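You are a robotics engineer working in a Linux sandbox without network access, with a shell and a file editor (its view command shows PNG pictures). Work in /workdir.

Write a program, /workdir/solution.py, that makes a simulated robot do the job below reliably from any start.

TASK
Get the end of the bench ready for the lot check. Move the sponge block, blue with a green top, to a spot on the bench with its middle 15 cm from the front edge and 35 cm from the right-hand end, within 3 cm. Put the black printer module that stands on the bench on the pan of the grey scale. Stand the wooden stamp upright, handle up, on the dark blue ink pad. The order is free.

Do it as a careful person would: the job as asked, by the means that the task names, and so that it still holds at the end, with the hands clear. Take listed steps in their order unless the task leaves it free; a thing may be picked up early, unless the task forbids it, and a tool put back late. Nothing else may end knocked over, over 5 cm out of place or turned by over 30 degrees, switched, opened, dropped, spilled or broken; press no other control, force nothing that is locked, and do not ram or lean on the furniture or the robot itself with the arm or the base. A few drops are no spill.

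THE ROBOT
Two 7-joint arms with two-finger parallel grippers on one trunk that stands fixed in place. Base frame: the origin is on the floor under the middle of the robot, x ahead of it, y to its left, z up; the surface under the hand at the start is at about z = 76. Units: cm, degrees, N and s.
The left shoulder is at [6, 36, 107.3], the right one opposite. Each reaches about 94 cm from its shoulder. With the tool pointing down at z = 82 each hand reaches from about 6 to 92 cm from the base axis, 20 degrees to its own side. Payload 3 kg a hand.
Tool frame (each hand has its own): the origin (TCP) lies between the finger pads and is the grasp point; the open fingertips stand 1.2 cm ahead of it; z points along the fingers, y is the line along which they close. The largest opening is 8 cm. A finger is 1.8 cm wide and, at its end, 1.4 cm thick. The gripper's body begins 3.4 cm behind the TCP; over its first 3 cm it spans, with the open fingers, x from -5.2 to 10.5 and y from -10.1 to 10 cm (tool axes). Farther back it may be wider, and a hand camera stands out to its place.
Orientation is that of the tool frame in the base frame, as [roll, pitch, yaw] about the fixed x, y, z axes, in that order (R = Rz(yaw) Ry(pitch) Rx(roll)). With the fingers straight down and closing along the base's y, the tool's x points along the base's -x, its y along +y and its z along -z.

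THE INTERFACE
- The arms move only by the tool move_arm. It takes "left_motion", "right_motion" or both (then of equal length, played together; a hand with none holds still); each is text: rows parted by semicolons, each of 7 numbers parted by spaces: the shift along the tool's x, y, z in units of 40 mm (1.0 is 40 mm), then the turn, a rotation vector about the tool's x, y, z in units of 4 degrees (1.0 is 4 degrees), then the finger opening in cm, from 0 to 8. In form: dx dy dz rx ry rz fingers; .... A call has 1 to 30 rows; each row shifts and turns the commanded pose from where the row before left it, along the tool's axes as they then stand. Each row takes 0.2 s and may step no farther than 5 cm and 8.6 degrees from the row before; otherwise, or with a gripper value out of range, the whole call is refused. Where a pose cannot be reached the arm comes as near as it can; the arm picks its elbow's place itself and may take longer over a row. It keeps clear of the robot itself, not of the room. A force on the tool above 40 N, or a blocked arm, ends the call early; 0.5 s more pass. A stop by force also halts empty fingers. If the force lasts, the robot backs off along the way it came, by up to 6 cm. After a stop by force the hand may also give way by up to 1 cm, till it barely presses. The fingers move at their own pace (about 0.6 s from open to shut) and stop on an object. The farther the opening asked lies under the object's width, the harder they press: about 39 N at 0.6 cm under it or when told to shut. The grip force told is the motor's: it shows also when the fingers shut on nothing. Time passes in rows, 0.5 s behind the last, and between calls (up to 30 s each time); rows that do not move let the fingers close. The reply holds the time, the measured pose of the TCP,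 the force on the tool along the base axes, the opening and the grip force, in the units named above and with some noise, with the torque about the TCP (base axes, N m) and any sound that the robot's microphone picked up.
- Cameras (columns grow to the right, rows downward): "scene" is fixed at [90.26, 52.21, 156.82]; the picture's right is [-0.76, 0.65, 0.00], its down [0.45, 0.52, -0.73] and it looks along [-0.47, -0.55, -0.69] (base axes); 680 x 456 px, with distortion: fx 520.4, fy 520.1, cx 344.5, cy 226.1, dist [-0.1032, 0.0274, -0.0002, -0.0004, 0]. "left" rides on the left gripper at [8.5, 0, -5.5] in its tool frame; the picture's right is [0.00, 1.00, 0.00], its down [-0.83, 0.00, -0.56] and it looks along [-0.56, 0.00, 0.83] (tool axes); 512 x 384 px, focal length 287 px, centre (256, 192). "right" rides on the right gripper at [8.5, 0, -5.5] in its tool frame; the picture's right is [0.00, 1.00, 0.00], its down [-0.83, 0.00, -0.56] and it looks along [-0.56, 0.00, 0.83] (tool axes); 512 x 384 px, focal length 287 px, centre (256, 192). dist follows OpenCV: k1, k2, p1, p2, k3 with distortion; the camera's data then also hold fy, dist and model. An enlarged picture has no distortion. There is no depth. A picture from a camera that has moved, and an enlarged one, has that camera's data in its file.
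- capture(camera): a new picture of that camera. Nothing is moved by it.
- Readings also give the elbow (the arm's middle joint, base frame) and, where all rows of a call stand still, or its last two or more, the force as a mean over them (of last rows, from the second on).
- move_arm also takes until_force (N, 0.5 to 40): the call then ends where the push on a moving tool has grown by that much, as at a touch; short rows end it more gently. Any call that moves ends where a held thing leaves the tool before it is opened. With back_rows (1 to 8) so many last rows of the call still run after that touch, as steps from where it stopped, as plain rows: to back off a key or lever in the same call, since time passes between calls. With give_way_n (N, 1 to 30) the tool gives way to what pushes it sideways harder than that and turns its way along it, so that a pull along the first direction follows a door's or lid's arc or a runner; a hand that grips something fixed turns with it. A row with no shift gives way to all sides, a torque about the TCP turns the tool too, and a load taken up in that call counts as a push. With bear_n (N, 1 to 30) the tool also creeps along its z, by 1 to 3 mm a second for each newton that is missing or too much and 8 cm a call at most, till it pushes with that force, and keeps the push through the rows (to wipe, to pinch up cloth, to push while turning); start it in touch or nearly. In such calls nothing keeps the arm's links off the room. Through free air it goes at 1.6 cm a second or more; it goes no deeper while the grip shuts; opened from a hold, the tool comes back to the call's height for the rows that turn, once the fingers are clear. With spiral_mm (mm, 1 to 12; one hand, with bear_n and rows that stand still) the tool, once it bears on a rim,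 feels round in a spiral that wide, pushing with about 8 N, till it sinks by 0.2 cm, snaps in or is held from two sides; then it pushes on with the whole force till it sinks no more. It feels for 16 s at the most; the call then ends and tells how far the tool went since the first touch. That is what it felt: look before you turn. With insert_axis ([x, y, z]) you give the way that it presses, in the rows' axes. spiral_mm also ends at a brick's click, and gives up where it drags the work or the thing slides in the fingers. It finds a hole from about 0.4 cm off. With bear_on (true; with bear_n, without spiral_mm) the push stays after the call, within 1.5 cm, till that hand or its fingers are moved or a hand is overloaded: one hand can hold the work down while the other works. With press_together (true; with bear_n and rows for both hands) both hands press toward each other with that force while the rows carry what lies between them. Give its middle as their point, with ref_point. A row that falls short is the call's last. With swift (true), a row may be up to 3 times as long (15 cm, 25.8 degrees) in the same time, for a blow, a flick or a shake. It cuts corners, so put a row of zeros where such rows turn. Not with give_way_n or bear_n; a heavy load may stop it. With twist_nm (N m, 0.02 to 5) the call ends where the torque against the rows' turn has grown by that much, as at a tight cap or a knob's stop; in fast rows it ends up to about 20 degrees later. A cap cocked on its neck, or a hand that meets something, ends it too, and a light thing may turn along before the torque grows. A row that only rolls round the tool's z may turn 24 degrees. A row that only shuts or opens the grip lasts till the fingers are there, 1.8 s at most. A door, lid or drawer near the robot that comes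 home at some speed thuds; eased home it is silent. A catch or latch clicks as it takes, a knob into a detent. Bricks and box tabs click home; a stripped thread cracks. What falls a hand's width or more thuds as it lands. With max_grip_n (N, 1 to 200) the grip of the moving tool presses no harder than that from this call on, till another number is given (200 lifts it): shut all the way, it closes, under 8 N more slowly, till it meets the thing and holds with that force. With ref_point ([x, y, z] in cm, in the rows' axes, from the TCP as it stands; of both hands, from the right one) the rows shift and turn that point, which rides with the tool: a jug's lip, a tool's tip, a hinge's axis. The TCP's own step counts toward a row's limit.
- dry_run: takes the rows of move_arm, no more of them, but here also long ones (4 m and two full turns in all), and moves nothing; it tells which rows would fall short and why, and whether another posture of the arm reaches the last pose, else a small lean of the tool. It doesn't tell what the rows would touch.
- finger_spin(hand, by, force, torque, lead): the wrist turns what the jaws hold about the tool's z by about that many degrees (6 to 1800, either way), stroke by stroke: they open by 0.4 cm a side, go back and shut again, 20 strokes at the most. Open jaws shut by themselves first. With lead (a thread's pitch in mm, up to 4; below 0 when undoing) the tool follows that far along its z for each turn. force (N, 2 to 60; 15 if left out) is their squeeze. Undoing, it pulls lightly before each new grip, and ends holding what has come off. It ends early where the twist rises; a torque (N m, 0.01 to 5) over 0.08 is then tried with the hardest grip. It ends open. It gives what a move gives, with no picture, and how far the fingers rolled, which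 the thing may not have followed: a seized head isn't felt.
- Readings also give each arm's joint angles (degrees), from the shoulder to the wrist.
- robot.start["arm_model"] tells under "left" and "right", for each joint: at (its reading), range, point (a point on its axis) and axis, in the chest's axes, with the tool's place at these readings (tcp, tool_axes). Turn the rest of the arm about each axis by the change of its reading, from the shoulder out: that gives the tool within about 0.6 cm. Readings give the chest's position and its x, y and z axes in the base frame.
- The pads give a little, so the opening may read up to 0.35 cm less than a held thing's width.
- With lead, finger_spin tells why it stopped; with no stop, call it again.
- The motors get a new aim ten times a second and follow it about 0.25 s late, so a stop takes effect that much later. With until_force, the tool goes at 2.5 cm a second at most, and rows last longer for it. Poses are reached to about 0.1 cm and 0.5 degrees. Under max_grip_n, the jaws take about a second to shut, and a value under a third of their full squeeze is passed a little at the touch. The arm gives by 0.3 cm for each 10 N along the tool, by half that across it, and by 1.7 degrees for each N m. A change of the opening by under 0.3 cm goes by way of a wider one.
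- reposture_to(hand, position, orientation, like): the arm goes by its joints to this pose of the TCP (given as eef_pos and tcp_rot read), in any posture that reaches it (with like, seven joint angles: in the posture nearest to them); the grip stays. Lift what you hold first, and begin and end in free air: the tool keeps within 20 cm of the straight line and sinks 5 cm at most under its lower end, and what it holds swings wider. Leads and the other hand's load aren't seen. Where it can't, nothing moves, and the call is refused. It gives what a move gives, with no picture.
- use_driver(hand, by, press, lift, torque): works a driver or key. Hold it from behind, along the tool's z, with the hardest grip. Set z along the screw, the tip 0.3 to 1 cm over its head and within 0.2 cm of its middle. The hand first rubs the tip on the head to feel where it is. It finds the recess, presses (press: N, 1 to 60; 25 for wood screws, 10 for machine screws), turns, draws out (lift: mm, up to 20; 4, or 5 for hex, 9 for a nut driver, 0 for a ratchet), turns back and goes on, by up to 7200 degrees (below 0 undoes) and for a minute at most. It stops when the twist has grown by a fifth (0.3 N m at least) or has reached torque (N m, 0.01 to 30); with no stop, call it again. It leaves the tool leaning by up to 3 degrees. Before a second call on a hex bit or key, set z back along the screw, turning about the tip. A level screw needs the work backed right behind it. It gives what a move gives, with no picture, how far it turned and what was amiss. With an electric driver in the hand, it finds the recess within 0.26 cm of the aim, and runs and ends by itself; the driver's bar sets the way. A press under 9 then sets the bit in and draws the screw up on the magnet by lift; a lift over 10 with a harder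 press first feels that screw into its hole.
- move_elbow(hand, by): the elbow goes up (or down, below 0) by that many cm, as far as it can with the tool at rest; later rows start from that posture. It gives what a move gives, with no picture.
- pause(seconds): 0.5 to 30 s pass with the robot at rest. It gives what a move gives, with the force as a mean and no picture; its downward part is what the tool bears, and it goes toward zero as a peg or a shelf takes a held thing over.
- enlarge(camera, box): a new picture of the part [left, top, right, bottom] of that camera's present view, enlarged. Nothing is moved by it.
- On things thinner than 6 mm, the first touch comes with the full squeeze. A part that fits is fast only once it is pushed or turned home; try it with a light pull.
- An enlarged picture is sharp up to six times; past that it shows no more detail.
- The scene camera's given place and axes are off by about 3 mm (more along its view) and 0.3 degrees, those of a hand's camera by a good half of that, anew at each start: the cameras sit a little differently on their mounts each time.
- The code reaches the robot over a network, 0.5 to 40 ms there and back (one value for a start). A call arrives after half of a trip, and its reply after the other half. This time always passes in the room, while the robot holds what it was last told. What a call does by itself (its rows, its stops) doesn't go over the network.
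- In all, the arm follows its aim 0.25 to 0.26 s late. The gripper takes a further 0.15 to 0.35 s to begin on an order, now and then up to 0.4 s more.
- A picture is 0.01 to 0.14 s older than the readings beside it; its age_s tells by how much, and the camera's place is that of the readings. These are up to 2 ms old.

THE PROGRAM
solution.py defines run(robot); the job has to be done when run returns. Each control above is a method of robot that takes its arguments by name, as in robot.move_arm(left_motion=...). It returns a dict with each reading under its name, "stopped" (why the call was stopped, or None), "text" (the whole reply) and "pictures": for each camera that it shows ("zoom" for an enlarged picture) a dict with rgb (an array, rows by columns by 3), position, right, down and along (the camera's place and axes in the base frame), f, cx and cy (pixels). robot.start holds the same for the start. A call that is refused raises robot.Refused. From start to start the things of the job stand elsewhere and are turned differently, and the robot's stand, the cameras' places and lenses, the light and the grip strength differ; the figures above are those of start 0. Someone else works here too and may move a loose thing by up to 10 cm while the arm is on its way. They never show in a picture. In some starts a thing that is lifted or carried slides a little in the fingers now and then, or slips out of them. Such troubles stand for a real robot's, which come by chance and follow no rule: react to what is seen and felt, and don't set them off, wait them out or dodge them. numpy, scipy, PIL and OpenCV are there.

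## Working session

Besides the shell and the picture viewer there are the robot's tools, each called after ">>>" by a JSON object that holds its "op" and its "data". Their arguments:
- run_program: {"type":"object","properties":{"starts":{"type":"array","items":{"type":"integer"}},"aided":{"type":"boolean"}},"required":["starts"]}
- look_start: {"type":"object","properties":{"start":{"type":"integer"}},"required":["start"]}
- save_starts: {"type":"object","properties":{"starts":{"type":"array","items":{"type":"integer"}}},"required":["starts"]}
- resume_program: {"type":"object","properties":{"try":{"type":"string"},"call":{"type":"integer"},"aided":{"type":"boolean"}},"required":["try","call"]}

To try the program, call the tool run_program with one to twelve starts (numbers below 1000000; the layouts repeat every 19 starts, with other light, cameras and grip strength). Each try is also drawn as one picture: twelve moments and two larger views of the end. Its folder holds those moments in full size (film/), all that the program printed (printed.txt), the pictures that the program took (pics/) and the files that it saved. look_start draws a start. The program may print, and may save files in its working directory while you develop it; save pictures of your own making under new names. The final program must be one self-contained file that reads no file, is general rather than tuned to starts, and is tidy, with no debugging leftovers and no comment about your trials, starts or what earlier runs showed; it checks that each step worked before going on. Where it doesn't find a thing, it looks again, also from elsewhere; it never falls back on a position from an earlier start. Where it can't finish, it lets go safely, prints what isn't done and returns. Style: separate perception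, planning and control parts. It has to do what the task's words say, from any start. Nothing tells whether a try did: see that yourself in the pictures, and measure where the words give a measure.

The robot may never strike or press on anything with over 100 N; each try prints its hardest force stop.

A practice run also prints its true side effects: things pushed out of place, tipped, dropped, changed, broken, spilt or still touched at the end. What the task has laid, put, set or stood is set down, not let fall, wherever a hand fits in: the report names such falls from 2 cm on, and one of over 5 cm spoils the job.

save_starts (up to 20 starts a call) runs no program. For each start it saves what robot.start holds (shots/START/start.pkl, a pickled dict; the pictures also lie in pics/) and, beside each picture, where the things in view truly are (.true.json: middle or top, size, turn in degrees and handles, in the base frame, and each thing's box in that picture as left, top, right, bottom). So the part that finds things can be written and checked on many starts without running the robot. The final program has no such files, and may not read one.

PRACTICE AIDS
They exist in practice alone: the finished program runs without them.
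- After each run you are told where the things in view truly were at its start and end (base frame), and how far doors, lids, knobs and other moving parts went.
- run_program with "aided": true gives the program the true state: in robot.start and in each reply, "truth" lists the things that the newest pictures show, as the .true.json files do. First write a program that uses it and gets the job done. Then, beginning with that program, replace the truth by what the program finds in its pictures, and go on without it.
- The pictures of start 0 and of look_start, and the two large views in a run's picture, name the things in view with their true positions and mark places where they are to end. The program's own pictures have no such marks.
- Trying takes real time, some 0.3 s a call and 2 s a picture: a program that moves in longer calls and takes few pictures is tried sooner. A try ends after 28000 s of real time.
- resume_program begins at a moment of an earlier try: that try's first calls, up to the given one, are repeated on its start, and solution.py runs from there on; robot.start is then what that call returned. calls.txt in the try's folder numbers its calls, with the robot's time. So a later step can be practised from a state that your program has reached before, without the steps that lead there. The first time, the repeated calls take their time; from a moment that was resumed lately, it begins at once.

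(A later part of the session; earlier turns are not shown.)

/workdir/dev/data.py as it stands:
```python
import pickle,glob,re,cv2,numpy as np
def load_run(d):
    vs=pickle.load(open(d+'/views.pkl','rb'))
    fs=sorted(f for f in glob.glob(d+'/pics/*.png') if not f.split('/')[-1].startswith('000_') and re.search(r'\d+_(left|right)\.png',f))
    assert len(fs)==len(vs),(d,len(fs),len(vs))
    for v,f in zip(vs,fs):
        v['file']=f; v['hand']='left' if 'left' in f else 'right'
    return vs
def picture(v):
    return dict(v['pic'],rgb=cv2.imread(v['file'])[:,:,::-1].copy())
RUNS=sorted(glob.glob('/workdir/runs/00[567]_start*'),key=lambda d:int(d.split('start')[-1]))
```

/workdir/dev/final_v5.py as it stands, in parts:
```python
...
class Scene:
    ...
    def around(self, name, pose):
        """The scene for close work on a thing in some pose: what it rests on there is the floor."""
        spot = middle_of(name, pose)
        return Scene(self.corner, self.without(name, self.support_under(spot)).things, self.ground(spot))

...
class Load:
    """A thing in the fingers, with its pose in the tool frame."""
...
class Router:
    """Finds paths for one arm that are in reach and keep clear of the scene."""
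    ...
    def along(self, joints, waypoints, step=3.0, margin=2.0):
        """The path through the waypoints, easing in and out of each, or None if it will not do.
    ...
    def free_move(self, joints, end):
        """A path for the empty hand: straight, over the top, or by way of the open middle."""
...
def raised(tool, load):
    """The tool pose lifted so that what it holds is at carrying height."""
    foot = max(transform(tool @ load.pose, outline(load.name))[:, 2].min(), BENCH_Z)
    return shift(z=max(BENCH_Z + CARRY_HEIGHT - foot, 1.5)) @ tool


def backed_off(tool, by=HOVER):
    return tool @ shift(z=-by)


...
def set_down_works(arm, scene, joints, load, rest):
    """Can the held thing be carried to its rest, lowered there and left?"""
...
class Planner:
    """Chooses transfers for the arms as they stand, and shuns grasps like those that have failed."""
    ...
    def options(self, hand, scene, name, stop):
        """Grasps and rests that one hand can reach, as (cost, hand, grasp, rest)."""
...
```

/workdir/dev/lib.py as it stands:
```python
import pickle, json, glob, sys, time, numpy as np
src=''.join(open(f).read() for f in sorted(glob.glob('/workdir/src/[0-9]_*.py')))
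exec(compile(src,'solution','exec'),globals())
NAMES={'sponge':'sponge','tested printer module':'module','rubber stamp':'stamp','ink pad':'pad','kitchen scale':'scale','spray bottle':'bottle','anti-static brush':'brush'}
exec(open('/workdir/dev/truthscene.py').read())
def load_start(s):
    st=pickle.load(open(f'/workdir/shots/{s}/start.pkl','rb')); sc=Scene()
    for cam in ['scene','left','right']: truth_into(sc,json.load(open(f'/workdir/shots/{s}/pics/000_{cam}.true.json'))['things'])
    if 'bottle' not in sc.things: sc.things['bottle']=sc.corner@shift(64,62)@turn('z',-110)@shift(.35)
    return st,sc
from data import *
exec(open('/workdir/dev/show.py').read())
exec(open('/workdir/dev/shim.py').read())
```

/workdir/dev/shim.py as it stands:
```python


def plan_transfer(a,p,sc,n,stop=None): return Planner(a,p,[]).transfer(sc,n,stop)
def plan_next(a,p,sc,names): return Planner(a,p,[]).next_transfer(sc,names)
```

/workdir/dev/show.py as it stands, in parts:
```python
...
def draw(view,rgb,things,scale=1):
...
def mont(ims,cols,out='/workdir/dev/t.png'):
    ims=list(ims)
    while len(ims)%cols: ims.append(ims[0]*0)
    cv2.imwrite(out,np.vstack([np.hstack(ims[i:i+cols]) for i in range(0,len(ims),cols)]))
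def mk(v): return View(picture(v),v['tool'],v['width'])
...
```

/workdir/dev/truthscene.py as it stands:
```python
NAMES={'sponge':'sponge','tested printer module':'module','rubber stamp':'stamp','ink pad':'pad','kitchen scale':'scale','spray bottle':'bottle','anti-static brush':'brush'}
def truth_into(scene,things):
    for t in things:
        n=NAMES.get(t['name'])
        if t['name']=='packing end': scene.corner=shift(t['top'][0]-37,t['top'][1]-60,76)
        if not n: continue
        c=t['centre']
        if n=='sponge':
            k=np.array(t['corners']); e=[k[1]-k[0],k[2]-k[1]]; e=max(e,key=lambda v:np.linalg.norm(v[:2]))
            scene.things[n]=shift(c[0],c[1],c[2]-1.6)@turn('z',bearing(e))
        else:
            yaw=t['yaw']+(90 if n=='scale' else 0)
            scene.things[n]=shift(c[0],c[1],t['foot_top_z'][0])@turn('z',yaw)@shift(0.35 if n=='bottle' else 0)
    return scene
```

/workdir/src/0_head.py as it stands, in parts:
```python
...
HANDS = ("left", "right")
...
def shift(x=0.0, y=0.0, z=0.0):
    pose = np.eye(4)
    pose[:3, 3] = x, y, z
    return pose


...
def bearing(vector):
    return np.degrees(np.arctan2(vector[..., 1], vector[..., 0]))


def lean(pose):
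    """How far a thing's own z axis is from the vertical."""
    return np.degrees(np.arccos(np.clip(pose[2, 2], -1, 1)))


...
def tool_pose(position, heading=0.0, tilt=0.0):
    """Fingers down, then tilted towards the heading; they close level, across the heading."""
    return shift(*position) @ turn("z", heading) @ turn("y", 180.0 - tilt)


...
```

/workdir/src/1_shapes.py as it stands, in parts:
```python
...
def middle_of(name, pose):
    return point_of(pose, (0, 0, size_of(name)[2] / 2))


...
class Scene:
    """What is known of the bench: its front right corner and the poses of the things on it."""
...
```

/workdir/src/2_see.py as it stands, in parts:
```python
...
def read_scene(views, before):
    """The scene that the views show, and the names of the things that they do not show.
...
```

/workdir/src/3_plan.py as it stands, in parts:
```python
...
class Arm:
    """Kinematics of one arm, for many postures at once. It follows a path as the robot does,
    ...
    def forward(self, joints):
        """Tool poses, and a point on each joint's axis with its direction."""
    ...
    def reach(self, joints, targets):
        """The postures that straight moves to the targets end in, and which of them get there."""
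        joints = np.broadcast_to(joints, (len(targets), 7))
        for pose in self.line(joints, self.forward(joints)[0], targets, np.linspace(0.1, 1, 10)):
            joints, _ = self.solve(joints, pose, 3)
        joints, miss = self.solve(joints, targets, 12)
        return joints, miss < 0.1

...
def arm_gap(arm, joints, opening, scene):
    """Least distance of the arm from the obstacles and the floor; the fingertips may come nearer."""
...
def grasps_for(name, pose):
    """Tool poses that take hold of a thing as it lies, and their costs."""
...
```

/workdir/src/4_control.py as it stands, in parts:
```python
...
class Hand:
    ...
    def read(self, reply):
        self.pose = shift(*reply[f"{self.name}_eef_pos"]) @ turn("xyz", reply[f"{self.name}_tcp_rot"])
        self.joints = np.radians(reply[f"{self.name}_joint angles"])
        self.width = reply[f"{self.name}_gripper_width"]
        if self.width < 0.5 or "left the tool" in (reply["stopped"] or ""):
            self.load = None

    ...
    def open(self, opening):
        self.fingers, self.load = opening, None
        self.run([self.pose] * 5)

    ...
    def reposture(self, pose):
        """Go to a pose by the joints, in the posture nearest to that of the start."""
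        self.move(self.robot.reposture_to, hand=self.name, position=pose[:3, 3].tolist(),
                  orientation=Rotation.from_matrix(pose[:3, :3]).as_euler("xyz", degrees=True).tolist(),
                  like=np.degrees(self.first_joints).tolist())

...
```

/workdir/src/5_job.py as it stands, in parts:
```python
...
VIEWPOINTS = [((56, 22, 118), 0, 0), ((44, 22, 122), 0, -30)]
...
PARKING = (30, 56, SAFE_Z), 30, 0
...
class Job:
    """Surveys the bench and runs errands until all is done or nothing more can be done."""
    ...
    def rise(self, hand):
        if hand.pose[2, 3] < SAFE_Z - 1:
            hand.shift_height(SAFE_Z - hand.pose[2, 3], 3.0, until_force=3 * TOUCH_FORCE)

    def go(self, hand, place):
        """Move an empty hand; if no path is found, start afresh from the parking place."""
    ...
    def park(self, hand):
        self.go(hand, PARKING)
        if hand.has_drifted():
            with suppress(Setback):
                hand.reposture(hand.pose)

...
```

>>> {"op": "run_program", "data": {"starts": [63,64,65,66,67,71,72,73,74,75], "aided": true}}

```text
start 63: the program ran to its end; ended at 384 s after 152 calls; force stops 0; side effects: none; picture: runs/035_start63/film.png
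truly, at the start (base frame, cm): sponge middle [71.6, 26.4, 77.6]; packing end top [70.0, 25.0, 76.0], turned -90.0 degrees; tested printer module middle [45.0, 18.6, 77.6], turned -162.0 degrees; kitchen scale pan top [73.8, -20.0, 77.8], turned -90.0 degrees; rubber stamp middle [87.3, -5.1, 79.9], turned -120.0 degrees; ink pad middle [61.7, -1.1, 76.6], turned -79.0 degrees; kitchen scale tare button middle [63.4, -25.5, 77.9], slid to -0.0 (shut 0.0, open 0.2); kitchen scale middle [72.0, -20.0, 76.9], turned -90.0 degrees; lot card middle [78.0, 13.0, 76.0], turned -86.0 degrees; anti-static brush middle [82.9, 47.3, 77.0], turned -10.0 degrees
truly, at the end (base frame, cm): sponge middle [48.5, -0.3, 77.6]; packing end top [70.0, 25.0, 76.0], turned -90.0 degrees; tested printer module middle [74.2, -20.3, 79.4], turned 150.0 degrees; kitchen scale pan top [73.8, -20.0, 77.8], turned -90.0 degrees; rubber stamp middle [61.9, -1.5, 81.1], turned -83.0 degrees; ink pad middle [61.7, -1.1, 76.6], turned -79.0 degrees
truly, parts that move: kitchen scale tare button slides from 0 (shut) to 2 (open) mm: -0 at the start, -0 to -0 on the way, -0 at the end; spray bottle trigger turns from 0 (shut) to 20 (open) degrees: -0 at the start, -0 to -0 on the way, -0 at the end; emergency stop button slides from 0 (shut) to 7 (open) mm: 0 at the start, 0 to 0 on the way, 0 at the end
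The module needs another look: SABOTAGE at [62. 11.]
  mod r tilt0  -> module:0.3/0-0 [61.1, 11.0, 77.6]
  [45 t=117] stopped in row 7 (right hand): the held thing left the tool; the commanded pose is now the
The module needs another look: stopped in row 7 (right hand): the held thing left the tool; the commanded pose is now the measured one
  mod r tilt0  -> module:0.2/0-0 [61.7, 10.5, 77.6]
  mod r tilt0  -> module:0.1/0-0 [74.2, -20.3, 79.4]
  spo l tilt0  -> sponge:0.5/0-0 [48.5, -0.3, 77.6]
The stamp needs another look: SABOTAGE at [67. -2.]
  sta r tilt23  -> stamp:0.4/0-0 [67.7, -4.3, 79.9]
  sta l tilt0  -> stamp:0.3/0-0 [61.9, -1.5, 81.1]
The bench is ready for the lot check.

start 64: the program ran to its end; ended at 495 s after 195 calls; force stops 0; side effects: none; picture: runs/035_start64/film.png
truly, at the start (base frame, cm): sponge middle [64.2, 32.1, 77.6]; packing end top [55.0, 20.0, 76.0], turned -90.0 degrees; tested printer module middle [36.2, 24.8, 77.6], turned -80.0 degrees; kitchen scale pan top [58.8, -25.0, 77.8], turned -90.0 degrees; rubber stamp middle [84.0, -8.2, 79.9], turned 91.0 degrees; ink pad middle [74.5, -1.7, 76.6], turned -177.0 degrees; kitchen scale middle [57.0, -25.0, 76.9], turned -90.0 degrees; kitchen scale tare button middle [48.4, -30.5, 77.9], slid to -0.0 (shut 0.0, open 0.2); lot card middle [63.0, 8.0, 76.0], turned -86.0 degrees; anti-static brush middle [67.9, 42.3, 77.0], turned -10.0 degrees; spray bottle trigger middle [83.3, 25.4, 98.5], turned to -0.0 degrees (shut 0.0, open 20.0); spray bottle middle [82.0, 22.0, 89.5], turned -110.0 degrees; reject bin middle [53.5, 61.0, 78.7], turned -90.0 degrees
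truly, at the end (base frame, cm): sponge middle [32.9, -4.9, 77.6]; packing end top [55.0, 20.0, 76.0], turned -90.0 degrees; tested printer module middle [58.7, -25.2, 79.4], turned -120.0 degrees; kitchen scale pan top [58.8, -25.0, 77.8], turned -90.0 degrees; rubber stamp middle [75.1, -3.1, 81.1], turned 165.0 degrees; ink pad middle [74.5, -1.7, 76.6], turned -177.0 degrees; reject bin middle [53.5, 61.0, 78.7], turned -90.0 degrees
truly, parts that move: kitchen scale tare button slides from 0 (shut) to 2 (open) mm: -0 at the start, -0 to -0 on the way, -0 at the end; spray bottle trigger turns from 0 (shut) to 20 (open) degrees: -0 at the start, -0 to -0 on the way, -0 at the end; top tool cabinet drawer slides from 0 (shut) to 313 (open) mm: 0 at the start, 0 to 0 on the way, 0 at the end; emergency stop button slides from 0 (shut) to 7 (open) mm: 0 at the start, 0 to 0 on the way, 0 at the end; lamp switch turns from -11 (shut) to 11 (open) degrees: 11 at the start, 11 to 11 on the way, 11 at the end; belt speed dial turns from -70 (shut) to 70 (open) degrees: 0 at the start, 0 to 0 on the way, 0 at the end; board belt switch turns from -11 (shut) to 11 (open) degrees: -11 at the start, -11 to -11 on the way, -11 at the end
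The module needs another look: SABOTAGE at [ 59. -14.]
  mod r tilt0  -> module:0.2/23-16 [59.1, -13.9, 78.5]
The module needs another look: SABOTAGE at [ 59. -14.]
  mod l tilt13  -> module:0.1/15-18 [59.0, -14.6, 78.6]
The module needs another look: there is no clear path for the right hand
  mod r tilt6  -> module:0.0/25-18 [59.0, -14.6, 78.6]
  mod l tilt17  -> module:0.1/25-25 [59.3, -25.8, 79.6]
  [97] REPOSTURE
  mod r tilt15  -> module:0.4/0-0 [58.7, -25.2, 79.4]
The sponge needs another look: SABOTAGE at [38.  1.]
  spo l tilt0  -> sponge:0.2/0-0 [37.9, 0.9, 77.6]
  spo l tilt0  -> sponge:0.1/0-0 [32.9, -4.9, 77.6]
The stamp needs another look: SABOTAGE at [74. -2.]
  sta l tilt38  -> stamp:0.2/0-0 [75.1, -3.1, 81.1]
The bench is ready for the lot check.

start 65: the program ran to its end; ended at 376 s after 145 calls; force stops 0; side effects: none; picture: runs/035_start65/film.png
truly, at the start (base frame, cm): sponge middle [55.5, 33.8, 77.6]; packing end top [55.0, 20.0, 76.0], turned -90.0 degrees; tested printer module middle [58.7, 22.3, 77.6], turned -77.0 degrees; kitchen scale pan top [58.8, -25.0, 77.8], turned -90.0 degrees; rubber stamp middle [80.6, -1.6, 79.9], turned -134.0 degrees; ink pad middle [47.3, -7.3, 76.6], turned 126.0 degrees; spray bottle trigger middle [83.3, 25.4, 98.5], turned to -0.0 degrees (shut 0.0, open 20.0); spray bottle middle [82.0, 22.0, 89.5], turned -110.0 degrees; kitchen scale middle [57.0, -25.0, 76.9], turned -90.0 degrees; anti-static brush middle [67.8, 42.3, 77.0], turned -10.0 degrees; kitchen scale tare button middle [48.4, -30.5, 77.9], slid to -0.0 (shut 0.0, open 0.2); lot card middle [63.0, 8.0, 76.0], turned -86.0 degrees; emergency stop button middle [73.5, 62.0, 83.8], slid to 0.0 (shut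 0.0, open 0.7); reject bin middle [53.5, 61.0, 78.7], turned -90.0 degrees; lamp switch middle [73.3, 66.2, 82.4], turned to 11.0 degrees (shut -11.0, open 11.0)
truly, at the end (base frame, cm): sponge middle [32.4, -5.3, 77.6]; packing end top [55.0, 20.0, 76.0], turned -90.0 degrees; tested printer module middle [58.3, -25.0, 79.4], turned -117.0 degrees; kitchen scale pan top [58.8, -25.0, 77.8], turned -90.0 degrees; rubber stamp middle [47.3, -7.9, 81.1], turned -65.0 degrees; ink pad middle [47.3, -7.3, 76.6], turned 126.0 degrees; reject bin middle [53.5, 61.0, 78.7], turned -90.0 degrees
truly, parts that move: spray bottle trigger turns from 0 (shut) to 20 (open) degrees: -0 at the start, -0 to -0 on the way, -0 at the end; kitchen scale tare button slides from 0 (shut) to 2 (open) mm: -0 at the start, -0 to -0 on the way, -0 at the end; emergency stop button slides from 0 (shut) to 7 (open) mm: 0 at the start, 0 to 0 on the way, 0 at the end; lamp switch turns from -11 (shut) to 11 (open) degrees: 11 at the start, 11 to 11 on the way, 11 at the end; belt speed dial turns from -70 (shut) to 70 (open) degrees: 0 at the start, 0 to 0 on the way, 0 at the end; board belt switch turns from -11 (shut) to 11 (open) degrees: -11 at the start, -11 to -11 on the way, -11 at the end
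The module needs another look: SABOTAGE at [ 61. -18.]
  mod r tilt0  -> module:0.3/25-14 [61.3, -18.3, 79.3]
The module needs another look: it does not lie as it was seen
  mod r tilt15  -> module:0.4/0-14 [61.3, -18.3, 79.3]
The module needs another look: it does not lie as it was seen
  mod r tilt0  -> module:0.5/25-14 [61.3, -18.3, 79.3]
  mod l tilt0  -> module:0.3/25-0 [58.3, -25.0, 79.4]
The module needs another look: it does not lie as it was seen
  mod r tilt0  -> module:0.3/0-0 [58.3, -25.0, 79.4]
  spo l tilt0  -> sponge:0.3/0-0 [32.4, -5.3, 77.6]
  sta r tilt38  -> stamp:0.5/0-0 [47.3, -7.9, 81.1]
The bench is ready for the lot check.

start 66: the program ran to its end; ended at 369 s after 141 calls; force stops 0; side effects: none; picture: runs/035_start66/film.png
truly, at the start (base frame, cm): sponge middle [60.0, 45.4, 77.6]; packing end top [60.0, 25.0, 76.0], turned -90.0 degrees; tested printer module middle [43.9, 25.8, 77.6], turned 11.0 degrees; kitchen scale pan top [63.8, -20.0, 77.8], turned -90.0 degrees; rubber stamp middle [71.0, 1.7, 79.9], turned -89.0 degrees; ink pad middle [48.9, 14.2, 76.6], turned 55.0 degrees; kitchen scale middle [62.0, -20.0, 76.9], turned -90.0 degrees; kitchen scale tare button middle [53.4, -25.5, 77.9], slid to -0.0 (shut 0.0, open 0.2); anti-static brush middle [72.9, 47.3, 77.0], turned -10.0 degrees; spray bottle trigger middle [88.3, 30.4, 98.5], turned to -0.0 degrees (shut 0.0, open 20.0); spray bottle middle [87.0, 27.0, 89.5], turned -110.0 degrees; lot card middle [68.0, 13.0, 76.0], turned -86.0 degrees; reject bin middle [58.5, 66.0, 78.7], turned -90.0 degrees; emergency stop button middle [78.5, 67.0, 83.8], slid to 0.0 (shut 0.0, open 0.7); lamp switch middle [78.4, 71.2, 82.4], turned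 to 11.0 degrees (shut -11.0, open 11.0)
truly, at the end (base frame, cm): sponge middle [38.4, -0.4, 77.6]; packing end top [60.0, 25.0, 76.0], turned -90.0 degrees; tested printer module middle [64.0, -20.1, 79.4], turned -60.0 degrees; kitchen scale pan top [63.8, -20.0, 77.8], turned -90.0 degrees; rubber stamp middle [48.8, 14.5, 81.1], turned -122.0 degrees; ink pad middle [48.9, 14.2, 76.6], turned 55.0 degrees
truly, parts that move: kitchen scale tare button slides from 0 (shut) to 2 (open) mm: -0 at the start, -0 to -0 on the way, -0 at the end; spray bottle trigger turns from 0 (shut) to 20 (open) degrees: -0 at the start, -0 to -0 on the way, -0 at the end; emergency stop button slides from 0 (shut) to 7 (open) mm: 0 at the start, 0 to 0 on the way, 0 at the end; lamp switch turns from -11 (shut) to 11 (open) degrees: 11 at the start, 11 to 11 on the way, 11 at the end; belt speed dial turns from -70 (shut) to 70 (open) degrees: 0 at the start, 0 to 0 on the way, 0 at the end; board belt switch turns from -11 (shut) to 11 (open) degrees: -11 at the start, -11 to -11 on the way, -11 at the end; work belt switch turns from -11 (shut) to 11 (open) degrees: -11 at the start, -11 to -11 on the way, -11 at the end
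The module needs another look: SABOTAGE at [ 63. -10.]
  mod r tilt0  -> module:0.2/25-25 [64.3, -8.6, 77.8]
  mod l tilt0  -> module:0.5/25-0 [64.0, -20.1, 79.4]
The module needs another look: it does not lie as it was seen
  mod r tilt15  -> module:0.2/0-0 [64.0, -20.1, 79.4]
The sponge needs another look: SABOTAGE at [49. 34.]
  spo l tilt0  -> sponge:0.1/0-0 [49.0, 34.3, 77.6]
  spo l tilt0  -> sponge:0.1/0-0 [38.4, -0.4, 77.6]
  sta r tilt0  -> stamp:0.2/0-0 [48.8, 14.5, 81.1]
The bench is ready for the lot check.

start 67: the program ran to its end; ended at 322 s after 130 calls; force stops 0; side effects: none; picture: runs/035_start67/film.png
truly, at the start (base frame, cm): sponge middle [48.9, 25.0, 77.6]; packing end top [65.0, 25.0, 76.0], turned -90.0 degrees; tested printer module middle [38.8, 12.2, 77.6], turned 164.0 degrees; kitchen scale pan top [68.8, -20.0, 77.8], turned -90.0 degrees; rubber stamp middle [82.0, -4.1, 79.9], turned 64.0 degrees; ink pad middle [68.0, 0.7, 76.6], turned 5.0 degrees; kitchen scale tare button middle [58.4, -25.5, 77.9], slid to -0.0 (shut 0.0, open 0.2); kitchen scale middle [67.0, -20.0, 76.9], turned -90.0 degrees; lot card middle [73.0, 13.0, 76.0], turned -86.0 degrees; spray bottle trigger middle [93.3, 30.4, 98.5], turned to -0.0 degrees (shut 0.0, open 20.0); spray bottle middle [92.0, 27.0, 89.5], turned -110.0 degrees; anti-static brush middle [77.8, 47.3, 77.0], turned -10.0 degrees
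truly, at the end (base frame, cm): sponge middle [42.8, -0.5, 77.6]; packing end top [65.0, 25.0, 76.0], turned -90.0 degrees; tested printer module middle [68.5, -20.0, 79.4], turned 121.0 degrees; kitchen scale pan top [68.8, -20.0, 77.8], turned -90.0 degrees; rubber stamp middle [67.9, 0.4, 81.1], turned 12.0 degrees; ink pad middle [68.0, 0.7, 76.6], turned 5.0 degrees
truly, parts that move: kitchen scale tare button slides from 0 (shut) to 2 (open) mm: -0 at the start, -0 to -0 on the way, -0 at the end; spray bottle trigger turns from 0 (shut) to 20 (open) degrees: -0 at the start, -0 to -0 on the way, -0 at the end
The module needs another look: SABOTAGE at [45.  5.]
  mod r tilt0  -> module:0.2/0-0 [44.0, 5.0, 77.6]
  mod r tilt0  -> module:0.3/0-0 [68.5, -20.0, 79.4]
The sponge needs another look: SABOTAGE at [47. 15.]
  spo r tilt0  -> sponge:0.2/0-0 [46.8, 15.4, 77.6]
  spo l tilt0  -> sponge:0.3/0-0 [42.8, -0.5, 77.6]
  sta r tilt8  -> stamp:0.2/0-0 [67.9, 0.4, 81.1]
The bench is ready for the lot check.

start 71: the program ran to its end; ended at 449 s after 169 calls; force stops 0; side effects: none; picture: runs/035_start71/film.png
truly, at the start (base frame, cm): sponge middle [67.0, 24.2, 77.6]; packing end top [65.0, 20.0, 76.0], turned -90.0 degrees; tested printer module middle [54.6, 23.6, 77.6], turned 103.0 degrees; kitchen scale pan top [68.8, -25.0, 77.8], turned -90.0 degrees; rubber stamp middle [85.2, 1.3, 79.9], turned -159.0 degrees; ink pad middle [58.4, -8.5, 76.6], turned 51.0 degrees; kitchen scale middle [67.0, -25.0, 76.9], turned -90.0 degrees; kitchen scale tare button middle [58.4, -30.5, 77.9], slid to -0.0 (shut 0.0, open 0.2); lot card middle [73.0, 8.0, 76.0], turned -86.0 degrees; anti-static brush middle [77.9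, 42.3, 77.0], turned -10.0 degrees; spray bottle middle [92.0, 22.0, 89.5], turned -110.0 degrees
truly, at the end (base frame, cm): sponge middle [43.3, -5.4, 77.6]; packing end top [65.0, 20.0, 76.0], turned -90.0 degrees; tested printer module middle [68.9, -25.0, 79.4], turned 45.0 degrees; kitchen scale pan top [68.8, -25.0, 77.8], turned -90.0 degrees; rubber stamp middle [58.5, -8.8, 81.1], turned -130.0 degrees; ink pad middle [58.4, -8.5, 76.6], turned 51.0 degrees
truly, parts that move: kitchen scale tare button slides from 0 (shut) to 2 (open) mm: -0 at the start, -0 to -0 on the way, -0 at the end; spray bottle trigger turns from 0 (shut) to 20 (open) degrees: -0 at the start, -0 to -0 on the way, -0 at the end
The module needs another look: SABOTAGE at [59. 15.]
  mod r tilt0  -> module:0.2/25-25 [59.0, 14.4, 77.8]
  mod r tilt0  -> module:0.5/25-0 [68.9, -25.0, 79.4]
The module needs another look: it does not lie as it was seen
  mod r tilt0  -> module:0.2/0-0 [68.9, -25.0, 79.4]
  spo l tilt0  -> sponge:0.3/0-0 [43.3, -5.4, 77.6]
The stamp needs another look: SABOTAGE at [65. -9.]
  sta l tilt23  -> stamp:0.3/108-108 [71.3, -4.0, 78.2]
  sta l tilt0 stop -> stamp:0.3/108-108 [70.0, 7.9, 78.3]
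  sta r tilt22  -> stamp:0.4/0-0 [58.5, -8.8, 81.1]
The bench is ready for the lot check.

start 72: the program ran to its end; ended at 342 s after 133 calls; force stops 0; side effects: none; picture: runs/035_start72/film.png
truly, at the start (base frame, cm): sponge middle [73.7, 28.2, 77.6]; packing end top [65.0, 25.0, 76.0], turned -90.0 degrees; tested printer module middle [37.6, 15.7, 77.6], turned -168.0 degrees; kitchen scale pan top [68.8, -20.0, 77.8], turned -90.0 degrees; rubber stamp middle [73.0, -5.4, 79.9], turned 34.0 degrees; ink pad middle [58.1, 2.8, 76.6], turned 29.0 degrees; kitchen scale tare button middle [58.4, -25.5, 77.9], slid to -0.0 (shut 0.0, open 0.2); kitchen scale middle [67.0, -20.0, 76.9], turned -90.0 degrees; lot card middle [73.0, 13.0, 76.0], turned -86.0 degrees; spray bottle middle [92.0, 27.0, 89.5], turned -110.0 degrees; anti-static brush middle [77.9, 47.3, 77.0], turned -10.0 degrees
truly, at the end (base frame, cm): sponge middle [43.1, -0.3, 77.6]; packing end top [65.0, 25.0, 76.0], turned -90.0 degrees; tested printer module middle [68.6, -20.1, 79.4], turned 149.0 degrees; kitchen scale pan top [68.8, -20.0, 77.8], turned -90.0 degrees; rubber stamp middle [58.2, 2.6, 81.1], turned 35.0 degrees; ink pad middle [58.1, 2.8, 76.6], turned 29.0 degrees
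truly, parts that move: kitchen scale tare button slides from 0 (shut) to 2 (open) mm: -0 at the start, -0 to -0 on the way, -0 at the end; spray bottle trigger turns from 0 (shut) to 20 (open) degrees: -0 at the start, -0 to -0 on the way, -0 at the end; emergency stop button slides from 0 (shut) to 7 (open) mm: 0 at the start, 0 to 0 on the way, 0 at the end; lamp switch turns from -11 (shut) to 11 (open) degrees: 11 at the start, 11 to 11 on the way, 11 at the end
The module needs another look: SABOTAGE at [ 56. -20.]
  mod r tilt0  -> module:0.2/15-24 [54.2, -20.5, 78.7]
  mod l tilt30  -> module:0.4/25-25 [68.1, -20.9, 79.6]
  mod r tilt0  -> module:0.1/0-0 [68.6, -20.1, 79.4]
  spo l tilt0  -> sponge:0.4/0-0 [43.1, -0.3, 77.6]
  sta l tilt0  -> stamp:0.3/0-0 [58.2, 2.6, 81.1]
The bench is ready for the lot check.

start 73: the program ran to its end; ended at 357 s after 140 calls; force stops 0; side effects: none; picture: runs/035_start73/film.png
truly, at the start (base frame, cm): sponge middle [63.7, 24.4, 77.6]; packing end top [55.0, 20.0, 76.0], turned -90.0 degrees; tested printer module middle [45.1, -5.8, 77.6], turned -173.0 degrees; kitchen scale pan top [58.8, -25.0, 77.8], turned -90.0 degrees; rubber stamp middle [82.1, 11.5, 79.9], turned -12.0 degrees; ink pad middle [60.3, -8.9, 76.6], turned -95.0 degrees; kitchen scale middle [57.0, -25.0, 76.9], turned -90.0 degrees; spray bottle trigger middle [83.3, 25.4, 98.5], turned to -0.0 degrees (shut 0.0, open 20.0); spray bottle middle [82.0, 22.0, 89.5], turned -110.0 degrees; lot card middle [63.0, 8.0, 76.0], turned -86.0 degrees; anti-static brush middle [67.9, 42.3, 77.0], turned -10.0 degrees
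truly, at the end (base frame, cm): sponge middle [32.9, -5.0, 77.6]; packing end top [55.0, 20.0, 76.0], turned -90.0 degrees; tested printer module middle [58.5, -25.1, 79.4], turned -165.0 degrees; kitchen scale pan top [58.8, -25.0, 77.8], turned -90.0 degrees; rubber stamp middle [60.2, -8.8, 81.1], turned -81.0 degrees; ink pad middle [60.3, -8.9, 76.6], turned -95.0 degrees; reject bin middle [53.5, 61.0, 78.7], turned -90.0 degrees
truly, parts that move: spray bottle trigger turns from 0 (shut) to 20 (open) degrees: -0 at the start, -0 to -0 on the way, -0 at the end; kitchen scale tare button slides from 0 (shut) to 2 (open) mm: -0 at the start, -0 to -0 on the way, -0 at the end; emergency stop button slides from 0 (shut) to 7 (open) mm: 0 at the start, 0 to 0 on the way, 0 at the end; lamp switch turns from -11 (shut) to 11 (open) degrees: 11 at the start, 11 to 11 on the way, 11 at the end
The module needs another look: SABOTAGE at [ 52. -15.]
  mod r tilt0  -> module:0.2/0-0 [51.7, -13.3, 77.6]
The module needs another look: SABOTAGE at [ 58. -23.]
  mod r tilt15  -> module:0.2/25-25 [57.4, -24.2, 79.6]
  mod r tilt0  -> module:0.5/25-0 [58.5, -25.1, 79.4]
The module needs another look: it does not lie as it was seen
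  mod r tilt0  -> module:0.2/0-0 [58.5, -25.1, 79.4]
  spo l tilt0  -> sponge:0.2/0-0 [32.9, -5.0, 77.6]
  sta l tilt30  -> stamp:0.4/0-0 [60.2, -8.8, 81.1]
The bench is ready for the lot check.

start 74: the program ran to its end; ended at 323 s after 128 calls; force stops 0; side effects: none; picture: runs/035_start74/film.png
truly, at the start (base frame, cm): sponge middle [50.1, 32.3, 77.6]; packing end top [65.0, 20.0, 76.0], turned -90.0 degrees; tested printer module middle [39.2, 14.3, 77.6], turned 42.0 degrees; kitchen scale pan top [68.8, -25.0, 77.8], turned -90.0 degrees; rubber stamp middle [60.6, -8.4, 79.9], turned 7.0 degrees; ink pad middle [57.3, 1.8, 76.6], turned -88.0 degrees; kitchen scale tare button middle [58.4, -30.5, 77.9], slid to -0.0 (shut 0.0, open 0.2); kitchen scale middle [67.0, -25.0, 76.9], turned -90.0 degrees; anti-static brush middle [77.8, 42.3, 77.0], turned -10.0 degrees; spray bottle trigger middle [93.3, 25.4, 98.5], turned to -0.0 degrees (shut 0.0, open 20.0); reject bin middle [63.5, 61.0, 78.7], turned -90.0 degrees; lot card middle [73.0, 8.0, 76.0], turned -86.0 degrees; spray bottle middle [92.0, 22.0, 89.5], turned -110.0 degrees; emergency stop button middle [83.5, 62.0, 83.8], slid to 0.0 (shut 0.0, open 0.7)
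truly, at the end (base frame, cm): sponge middle [43.4, -5.6, 77.6]; packing end top [65.0, 20.0, 76.0], turned -90.0 degrees; tested printer module middle [68.8, -25.2, 79.4], turned 0.0 degrees; kitchen scale pan top [68.8, -25.0, 77.8], turned -90.0 degrees; rubber stamp middle [57.5, 1.5, 81.1], turned 87.0 degrees; ink pad middle [57.3, 1.8, 76.6], turned -88.0 degrees
truly, parts that move: kitchen scale tare button slides from 0 (shut) to 2 (open) mm: -0 at the start, -0 to -0 on the way, -0 at the end; spray bottle trigger turns from 0 (shut) to 20 (open) degrees: -0 at the start, -0 to -0 on the way, -0 at the end; emergency stop button slides from 0 (shut) to 7 (open) mm: 0 at the start, 0 to 0 on the way, 0 at the end
The module needs another look: SABOTAGE at [ 48. -14.]
  mod r tilt0  -> module:0.1/0-0 [48.3, -14.2, 77.6]
  mod r tilt0  -> module:0.2/0-0 [68.8, -25.2, 79.4]
The sponge needs another look: SABOTAGE at [44.  0.]
  spo l tilt0  -> sponge:0.3/0-0 [43.8, 0.3, 77.6]
  spo l tilt0  -> sponge:0.4/0-0 [43.4, -5.6, 77.6]
  sta r tilt0  -> stamp:0.2/0-0 [57.5, 1.5, 81.1]
The bench is ready for the lot check.

start 75: the program ran to its end; ended at 390 s after 148 calls; force stops 0; side effects: none; picture: runs/035_start75/film.png
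truly, at the start (base frame, cm): sponge middle [64.4, 33.9, 77.6]; packing end top [65.0, 25.0, 76.0], turned -90.0 degrees; tested printer module middle [59.2, 12.2, 77.6], turned 24.0 degrees; kitchen scale pan top [68.8, -20.0, 77.8], turned -90.0 degrees; rubber stamp middle [86.2, 0.2, 79.9], turned 28.0 degrees; ink pad middle [69.5, -2.3, 76.6], turned 140.0 degrees; kitchen scale tare button middle [58.4, -25.5, 77.9], slid to -0.0 (shut 0.0, open 0.2); kitchen scale middle [67.0, -20.0, 76.9], turned -90.0 degrees; lot card middle [73.0, 13.0, 76.0], turned -86.0 degrees; spray bottle middle [92.0, 27.0, 89.5], turned -110.0 degrees; anti-static brush middle [77.9, 47.3, 77.0], turned -10.0 degrees
truly, at the end (base frame, cm): sponge middle [43.0, -0.2, 77.6]; packing end top [65.0, 25.0, 76.0], turned -90.0 degrees; tested printer module middle [68.4, -19.0, 79.4], turned 40.0 degrees; kitchen scale pan top [68.8, -20.0, 77.8], turned -90.0 degrees; rubber stamp middle [86.2, 0.2, 79.9], turned 28.0 degrees; ink pad middle [69.4, -2.2, 76.6], turned 139.0 degrees
truly, parts that move: kitchen scale tare button slides from 0 (shut) to 2 (open) mm: -0 at the start, -0 to -0 on the way, -0 at the end; spray bottle trigger turns from 0 (shut) to 20 (open) degrees: -0 at the start, -0 to -0 on the way, -0 at the end
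The module needs another look: SABOTAGE at [62. -9.]
  mod r tilt0  -> module:0.2/25-25 [61.3, -8.2, 77.8]
The module needs another look: SABOTAGE at [ 71. -10.]
  mod r tilt15  -> module:0.5/16-15 [72.6, -9.4, 78.8]
  mod l tilt31  -> module:0.1/0-0 [68.4, -19.0, 79.4]
The sponge needs another look: SABOTAGE at [46.  5.]
  spo l tilt15  -> sponge:0.1/0-0 [46.0, 4.8, 77.6]
  spo l tilt0  -> sponge:0.2/0-0 [43.0, -0.2, 77.6]
Not done: the stamp does not stand on the ink pad
```

```bash
cd /workdir; cat > dev/t24.py <<'E'
import sys; sys.path.insert(0,'/workdir/dev')
from lib import *
d='/workdir/runs/035_start75'
vs=load_run(d); print(len(vs),[(v['hand'][0],round(v['tool'][2,3])) for v in vs[-16:]])
sc,un=read_scene([mk(v) for v in vs[:4]],Scene()); print(un,{n:(middle_of(n,p).round(1).tolist(),round(bearing(p[:3,0])),round(lean(p))) for n,p in sc.things.items()})
sc,un=read_scene([mk(v) for v in vs[-4:]],sc); print(un,{n:(middle_of(n,p).round(1).tolist(),round(bearing(p[:3,0])),round(lean(p))) for n,p in sc.things.items()})
st,_=load_start(75%19); arms={h:Arm(st,h) for h in HANDS}
post={h:a.reach(np.radians(st[f'{h}_joint angles']),tool_pose((30,a.side*56,115),a.side*30)[None])[0][0] for h,a in arms.items()}
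t=time.time(); p=plan_next(arms,post,sc,['stamp']); print(p,time.time()-t)
pickle.dump((sc.corner,sc.things),open('/tmp/s75.pkl','wb'))
mont([draw(mk(v),picture(v)['rgb'],sc.things) for v in vs[-4:]],2)
E
OMP_NUM_THREADS=1 python dev/t24.py; tail -30 runs/035_start75/calls.txt | tr '\n' ';'
```

```text
48 [('r', 122), ('l', 88), ('l', 83), ('l', 88), ('l', 118), ('l', 122), ('r', 118), ('r', 122), ('l', 118), ('l', 122), ('r', 118), ('r', 122), ('l', 118), ('l', 122), ('r', 118), ('r', 122)]
set() {'bin': ([63.9, 66.5, 78.8], 89, 0), 'scale': ([67.3, -20.0, 77.4], 0, 0), 'pad': ([69.7, -2.2, 77.1], -40, 0), 'sponge': ([64.2, 33.6, 77.6], -69, 0), 'stamp': ([86.1, 0.1, 79.9], 26, 0), 'module': ([59.2, 12.1, 77.6], 24, 0), 'brush': ([78.1, 47.1, 77.0], -11, 0), 'bottle': ([91.7, 26.6, 91.0], 73, 0)}
set() {'bin': ([64.0, 66.4, 78.8], 89, 0), 'scale': ([67.2, -20.0, 77.4], 0, 0), 'pad': ([69.5, -2.2, 77.1], 141, 0), 'sponge': ([43.0, -0.2, 77.6], 60, 0), 'stamp': ([86.1, 0.1, 79.9], 26, 0), 'module': ([68.5, -19.1, 79.4], 39, 0), 'brush': ([77.9, 47.2, 77.0], -11, 0), 'bottle': ([91.5, 26.5, 91.0], 73, 0)}
Transfer(hand='left', name='stamp', grasp=array([[-0.81379768,  0.34202014,  0.46984631, 86.10840184],
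       [ 0.29619813,  0.93969262, -0.17101007,  0.12912889],
       [-0.5       ,  0.        , -0.8660254 , 82.1       ],
       [ 0.        ,  0.        ,  0.        ,  1.        ]]), stop=None) 2.0942487716674805
119 304.1 s move_arm;120 304.1 s capture;121 306.5 s move_arm;122 306.5 s capture;123 310.5 s move_arm;124 314.8 s move_arm;125 314.8 s capture;126 317.2 s move_arm;127 317.2 s capture;128 321.2 s move_arm;129 337.5 s move_arm;130 337.5 s capture;131 339.9 s move_arm;132 339.9 s capture;133 343.9 s move_arm;134 348.2 s move_arm;135 348.2 s capture;136 350.6 s move_arm;137 350.6 s capture;138 354.6 s move_arm;139 372.5 s move_arm;140 372.5 s capture;141 374.9 s move_arm;142 374.9 s capture;143 378.9 s move_arm;144 383.2 s move_arm;145 383.2 s capture;146 385.6 s move_arm;147 385.6 s capture;148 389.6 s move_arm;
```

View /workdir/dev/t.png

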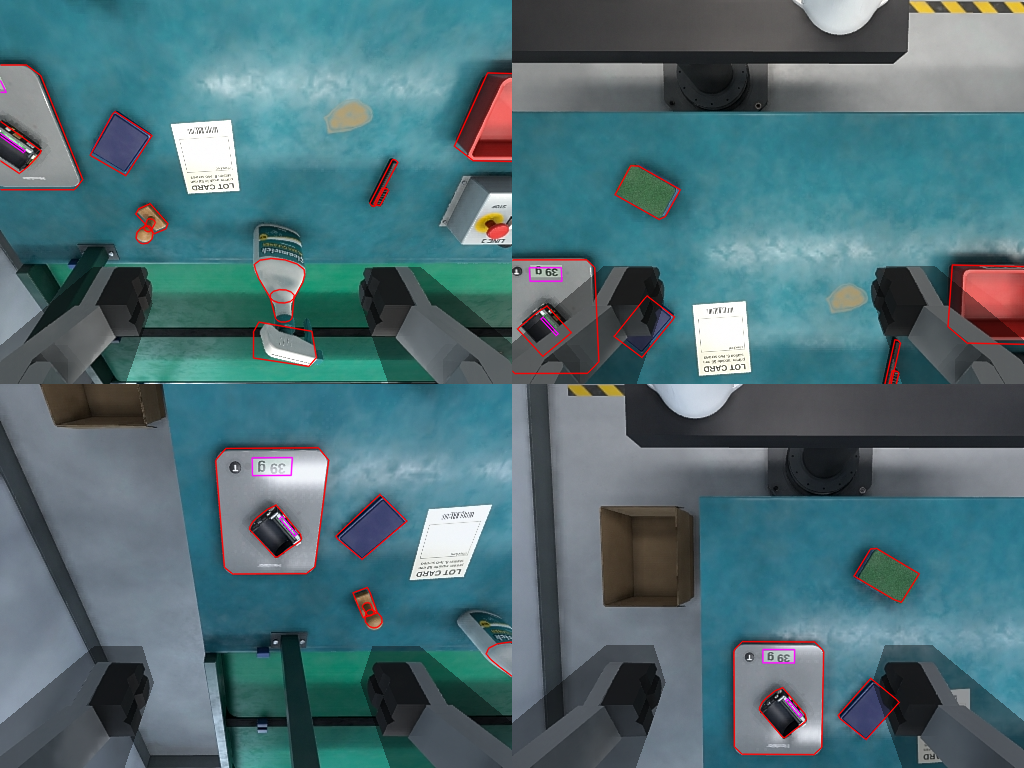

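```bash
cd /workdir; cat > solution.py <<'E'
import pickle
def run(robot):
    s={k:v for k,v in robot.start.items() if k not in ('pictures','truth')}
    pickle.dump(s,open('state.pkl','wb'))
    print(s['left_joint angles'],s['right_joint angles'],s['left_eef_pos'],s['right_eef_pos'],'arm_model' in s)
E
```

```text
(no output)
```

>>> {"op": "resume_program", "data": {"try": "runs/035_start75", "call": 148, "aided": true}}

```text
start 75: the program ran to its end; ended at 390 s after 0 calls; force stops 0; side effects: none; picture: runs/036_start75/film.png
truly, at the start (base frame, cm): sponge middle [64.4, 33.9, 77.6]; packing end top [65.0, 25.0, 76.0], turned -90.0 degrees; tested printer module middle [59.2, 12.2, 77.6], turned 24.0 degrees; kitchen scale pan top [68.8, -20.0, 77.8], turned -90.0 degrees; rubber stamp middle [86.2, 0.2, 79.9], turned 28.0 degrees; ink pad middle [69.5, -2.3, 76.6], turned 140.0 degrees; kitchen scale tare button middle [58.4, -25.5, 77.9], slid to -0.0 (shut 0.0, open 0.2); kitchen scale middle [67.0, -20.0, 76.9], turned -90.0 degrees; lot card middle [73.0, 13.0, 76.0], turned -86.0 degrees; spray bottle middle [92.0, 27.0, 89.5], turned -110.0 degrees; anti-static brush middle [77.9, 47.3, 77.0], turned -10.0 degrees
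truly, at the end (base frame, cm): sponge middle [43.0, -0.2, 77.6]; packing end top [65.0, 25.0, 76.0], turned -90.0 degrees; tested printer module middle [68.4, -19.0, 79.4], turned 40.0 degrees; kitchen scale pan top [68.8, -20.0, 77.8], turned -90.0 degrees; rubber stamp middle [86.2, 0.2, 79.9], turned 28.0 degrees; ink pad middle [69.4, -2.2, 76.6], turned 139.0 degrees
truly, parts that move: kitchen scale tare button slides from 0 (shut) to 2 (open) mm: -0 at the start, -0 to -0 on the way, -0 at the end
[41.8, -83.1, -44.2, 141.8, -47.4, 110.5, 44.7] [42.8, -83.3, -44.2, 141.1, -47.9, 111.2, 44.7] [29.95, 55.84, 114.72] [30.12, -56.12, 114.99] True
```

```bash
cd /workdir; cp dev/final_v5.py solution.py; cat > dev/t25.py <<'E'
import sys; sys.path.insert(0,'/workdir/dev')
from lib import *
st=pickle.load(open('/workdir/runs/036_start75/state.pkl','rb')); arms={h:Arm(st,h) for h in HANDS}; post={h:np.radians(st[h+'_joint angles']) for h in HANDS}
sc=Scene(*pickle.load(open('/tmp/s75.pkl','rb')))
s0,_=load_start(18); print({h:np.degrees(a.reach(np.radians(s0[f'{h}_joint angles']),tool_pose((30,a.side*56,115),a.side*30)[None])[0][0]).round() for h,a in arms.items()})
print(np.degrees(arms['left'].low),np.degrees(arms['left'].high))
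P=Planner(arms,post,[]); name='stamp'
opts=sorted([o for h in HANDS for o in P.options(h,sc,name,None)],key=first_item); print(len(opts))
for c,h,g,rest in opts[:60]:
    arm,j=arms[h],post[h]; load=Load(name,np.linalg.inv(g)@sc.things[name]); near=Router(arm,sc.around(name,sc.things[name]),6.)
    p1=Router(arm,sc,6.).free_move(j,backed_off(g)); p2=p1 and near.along(p1.joints,[g]); p3=p2 and near.along(p2.joints,[raised(g,load)]); p4=p3 and set_down_works(arm,sc,p3.joints,load,rest)
    print(round(c,1),h,round(180-lean(g)),round(bearing(g[:3,1])-90),[bool(p) for p in (p1,p2,p3,p4)],np.degrees(arm.reach(j,g[None])[0][0]).round(),p1 and np.degrees(p1.joints).round())
E
OMP_NUM_THREADS=1 python dev/t25.py
```

```text
{'left': array([-18., -48., -17., 147., -12.,  80.,   3.]), 'right': array([ -9., -50., -23., 146., -18.,  82.,   9.])}
[-164.  -99. -164.    6. -164.  -33. -209.] [164.  99. 164. 174. 164. 179. 119.]
0
```

```bash
cd /workdir; cat > dev/t26.py <<'E'
import sys; sys.path.insert(0,'/workdir/dev')
from lib import *
st=pickle.load(open('/workdir/runs/036_start75/state.pkl','rb')); post={h:np.radians(st[h+'_joint angles']) for h in HANDS}
s0,_=load_start(18); sc=Scene(*pickle.load(open('/tmp/s75.pkl','rb')))
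print(st['arm_model']['left']['at'],s0['arm_model']['left']['at'],st['chest position'],s0['chest position'],st['left_elbow'],st['right_elbow'])
for S in (st,s0):
  for h in HANDS:
    arm=Arm(S,h); print(arm.forward(post[h][None])[0][0,:3,3].round(1),st[h+'_eef_pos'])
    g,c=grasps_for('stamp',sc.things['stamp']); j,ok=arm.reach(post[h],g); gap=arm_gap(arm,j,6.,sc.around('stamp',sc.things['stamp']))
    print(h,ok.sum(),(ok&(gap>.7)).sum(),gap[ok].max() if ok.any() else None)
    for i in np.flatnonzero(ok)[np.argsort(-gap[ok])][:3]: print('  ',round(gap[i],1),round(180-lean(g[i])),round(bearing(g[i][:3,1])-90),np.degrees(j[i]).round(),arm.forward(j[i][None])[1][0,3].round())
E
OMP_NUM_THREADS=1 python dev/t26.py
```

```text
[8.08, -6.31, 6.4, 127.33, 0.83, 58.94, 14.0] [8.09, -5.58, 6.39, 138.81, 0.85, 46.73, 13.85] [0.0, -0.01, 107.29] [-0.01, -0.02, 107.3] [-12.97, 60.59, 116.94] [-12.5, -60.75, 117.1]
[ 29.9  55.9 114.7] [29.95, 55.84, 114.72]
left 0 0 None
[ 30.1 -56.1 115. ] [30.12, -56.12, 114.99]
right 0 0 None
[ 29.9  55.9 114.7] [29.95, 55.84, 114.72]
left 0 0 None
[ 30.1 -56.1 115. ] [30.12, -56.12, 114.99]
right 0 0 None
```

```bash
cd /workdir; (cat src/[0-9]_*.py; cat <<'E'

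def run(robot):
    job=Job(robot); job.scene.corner=shift(28,-35,76)
    def show(tag):
        for h in job.hands: print(tag,h.name[0],np.degrees(h.joints).round().astype(int).tolist(),h.arm.forward(h.joints[None])[1][0,3].round().tolist(),end='  ')
        print()
    for h in job.hands: job.rise(h)
    job.park(job.hands[-1]); show('first')
    def cycle():
        for h in job.hands:
            for v in VIEWPOINTS: job.go(h,v)
            job.go(h,PARKING)
    for k in range(5): cycle(); show(k)
    l,r=job.hands
    l.reposture(l.pose); o=robot.move_elbow(hand='right',by=30); r.read(o); print(o['t'],o['text'][:200]); show('fixed')
    for k in range(2): cycle(); show(k)
    l.reposture(l.pose); r.reposture(r.pose); show('fixed')
E
) > solution.py
```

```text
(no output)
```

>>> {"op": "run_program", "data": {"starts": [75], "aided": true}}

```text
start 75: the program ran to its end; ended at 165 s after 49 calls; force stops 0; side effects: none; picture: runs/037_start75/film.png
truly, at the start (base frame, cm): sponge middle [64.4, 33.9, 77.6]; packing end top [65.0, 25.0, 76.0], turned -90.0 degrees; tested printer module middle [59.2, 12.2, 77.6], turned 24.0 degrees; kitchen scale pan top [68.8, -20.0, 77.8], turned -90.0 degrees; rubber stamp middle [86.2, 0.2, 79.9], turned 28.0 degrees; ink pad middle [69.5, -2.3, 76.6], turned 140.0 degrees; kitchen scale tare button middle [58.4, -25.5, 77.9], slid to -0.0 (shut 0.0, open 0.2); kitchen scale middle [67.0, -20.0, 76.9], turned -90.0 degrees; lot card middle [73.0, 13.0, 76.0], turned -86.0 degrees; spray bottle middle [92.0, 27.0, 89.5], turned -110.0 degrees; anti-static brush middle [77.9, 47.3, 77.0], turned -10.0 degrees
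truly, at the end (base frame, cm): sponge middle [64.4, 33.9, 77.6]; packing end top [65.0, 25.0, 76.0], turned -90.0 degrees; tested printer module middle [59.2, 12.2, 77.6], turned 24.0 degrees; kitchen scale pan top [68.8, -20.0, 77.8], turned -90.0 degrees; rubber stamp middle [86.2, 0.2, 79.9], turned 28.0 degrees; ink pad middle [69.5, -2.3, 76.6], turned 140.0 degrees
truly, parts that move: kitchen scale tare button slides from 0 (shut) to 2 (open) mm: -0 at the start, -0 to -0 on the way, -0 at the end
first l [8, -9, 6, 117, 1, 72, 14] [9.0, 35.0, 140.0]  first r [-10, -50, -22, 146, -17, 81, 8] [-13.0, -36.0, 134.0]  
0 l [-15, -48, -18, 146, -14, 81, 5] [-12.0, 34.0, 134.0]  0 r [-10, -50, -22, 146, -17, 82, 8] [-13.0, -36.0, 134.0]  
1 l [-14, -48, -19, 146, -14, 81, 5] [-13.0, 34.0, 134.0]  1 r [-8, -50, -24, 146, -18, 82, 9] [-14.0, -37.0, 133.0]  
2 l [-14, -49, -20, 146, -15, 81, 6] [-13.0, 34.0, 134.0]  2 r [-7, -51, -25, 147, -19, 82, 10] [-14.0, -37.0, 133.0]  
3 l [-12, -50, -20, 147, -15, 82, 7] [-14.0, 35.0, 133.0]  3 r [-5, -51, -25, 146, -19, 83, 11] [-14.0, -38.0, 133.0]  
4 l [-12, -50, -21, 147, -16, 82, 7] [-13.0, 35.0, 134.0]  4 r [-4, -52, -26, 146, -20, 83, 12] [-14.0, -38.0, 133.0]  
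120.4 t: 120.4
left_eef_pos: [29.75, 55.9, 115.04]
left_tcp_rot: [179.7, -0.3, -150.2]
left_force: [-0.1, 0.9, -0.6]
left_torque: [-0.05, 0.0, 0.03]
left_gripper_width: 7.99
left_finger_force: 0.1
left_join
fixed l [-32, -46, -6, 147, -5, 79, -5] [-9.0, 28.0, 135.0]  fixed r [-31, -46, -7, 147, -5, 79, -5] [-9.0, -28.0, 135.0]  
0 l [-32, -46, -6, 147, -4, 79, -6] [-9.0, 28.0, 135.0]  0 r [-31, -46, -7, 147, -5, 78, -5] [-9.0, -28.0, 135.0]  
1 l [-32, -46, -6, 147, -4, 78, -6] [-9.0, 28.0, 135.0]  1 r [-31, -45, -6, 146, -5, 79, -5] [-9.0, -28.0, 135.0]  
fixed l [-31, -46, -7, 147, -5, 78, -5] [-9.0, 28.0, 135.0]  fixed r [-28, -46, -9, 146, -7, 79, -3] [-10.0, -29.0, 135.0]
```

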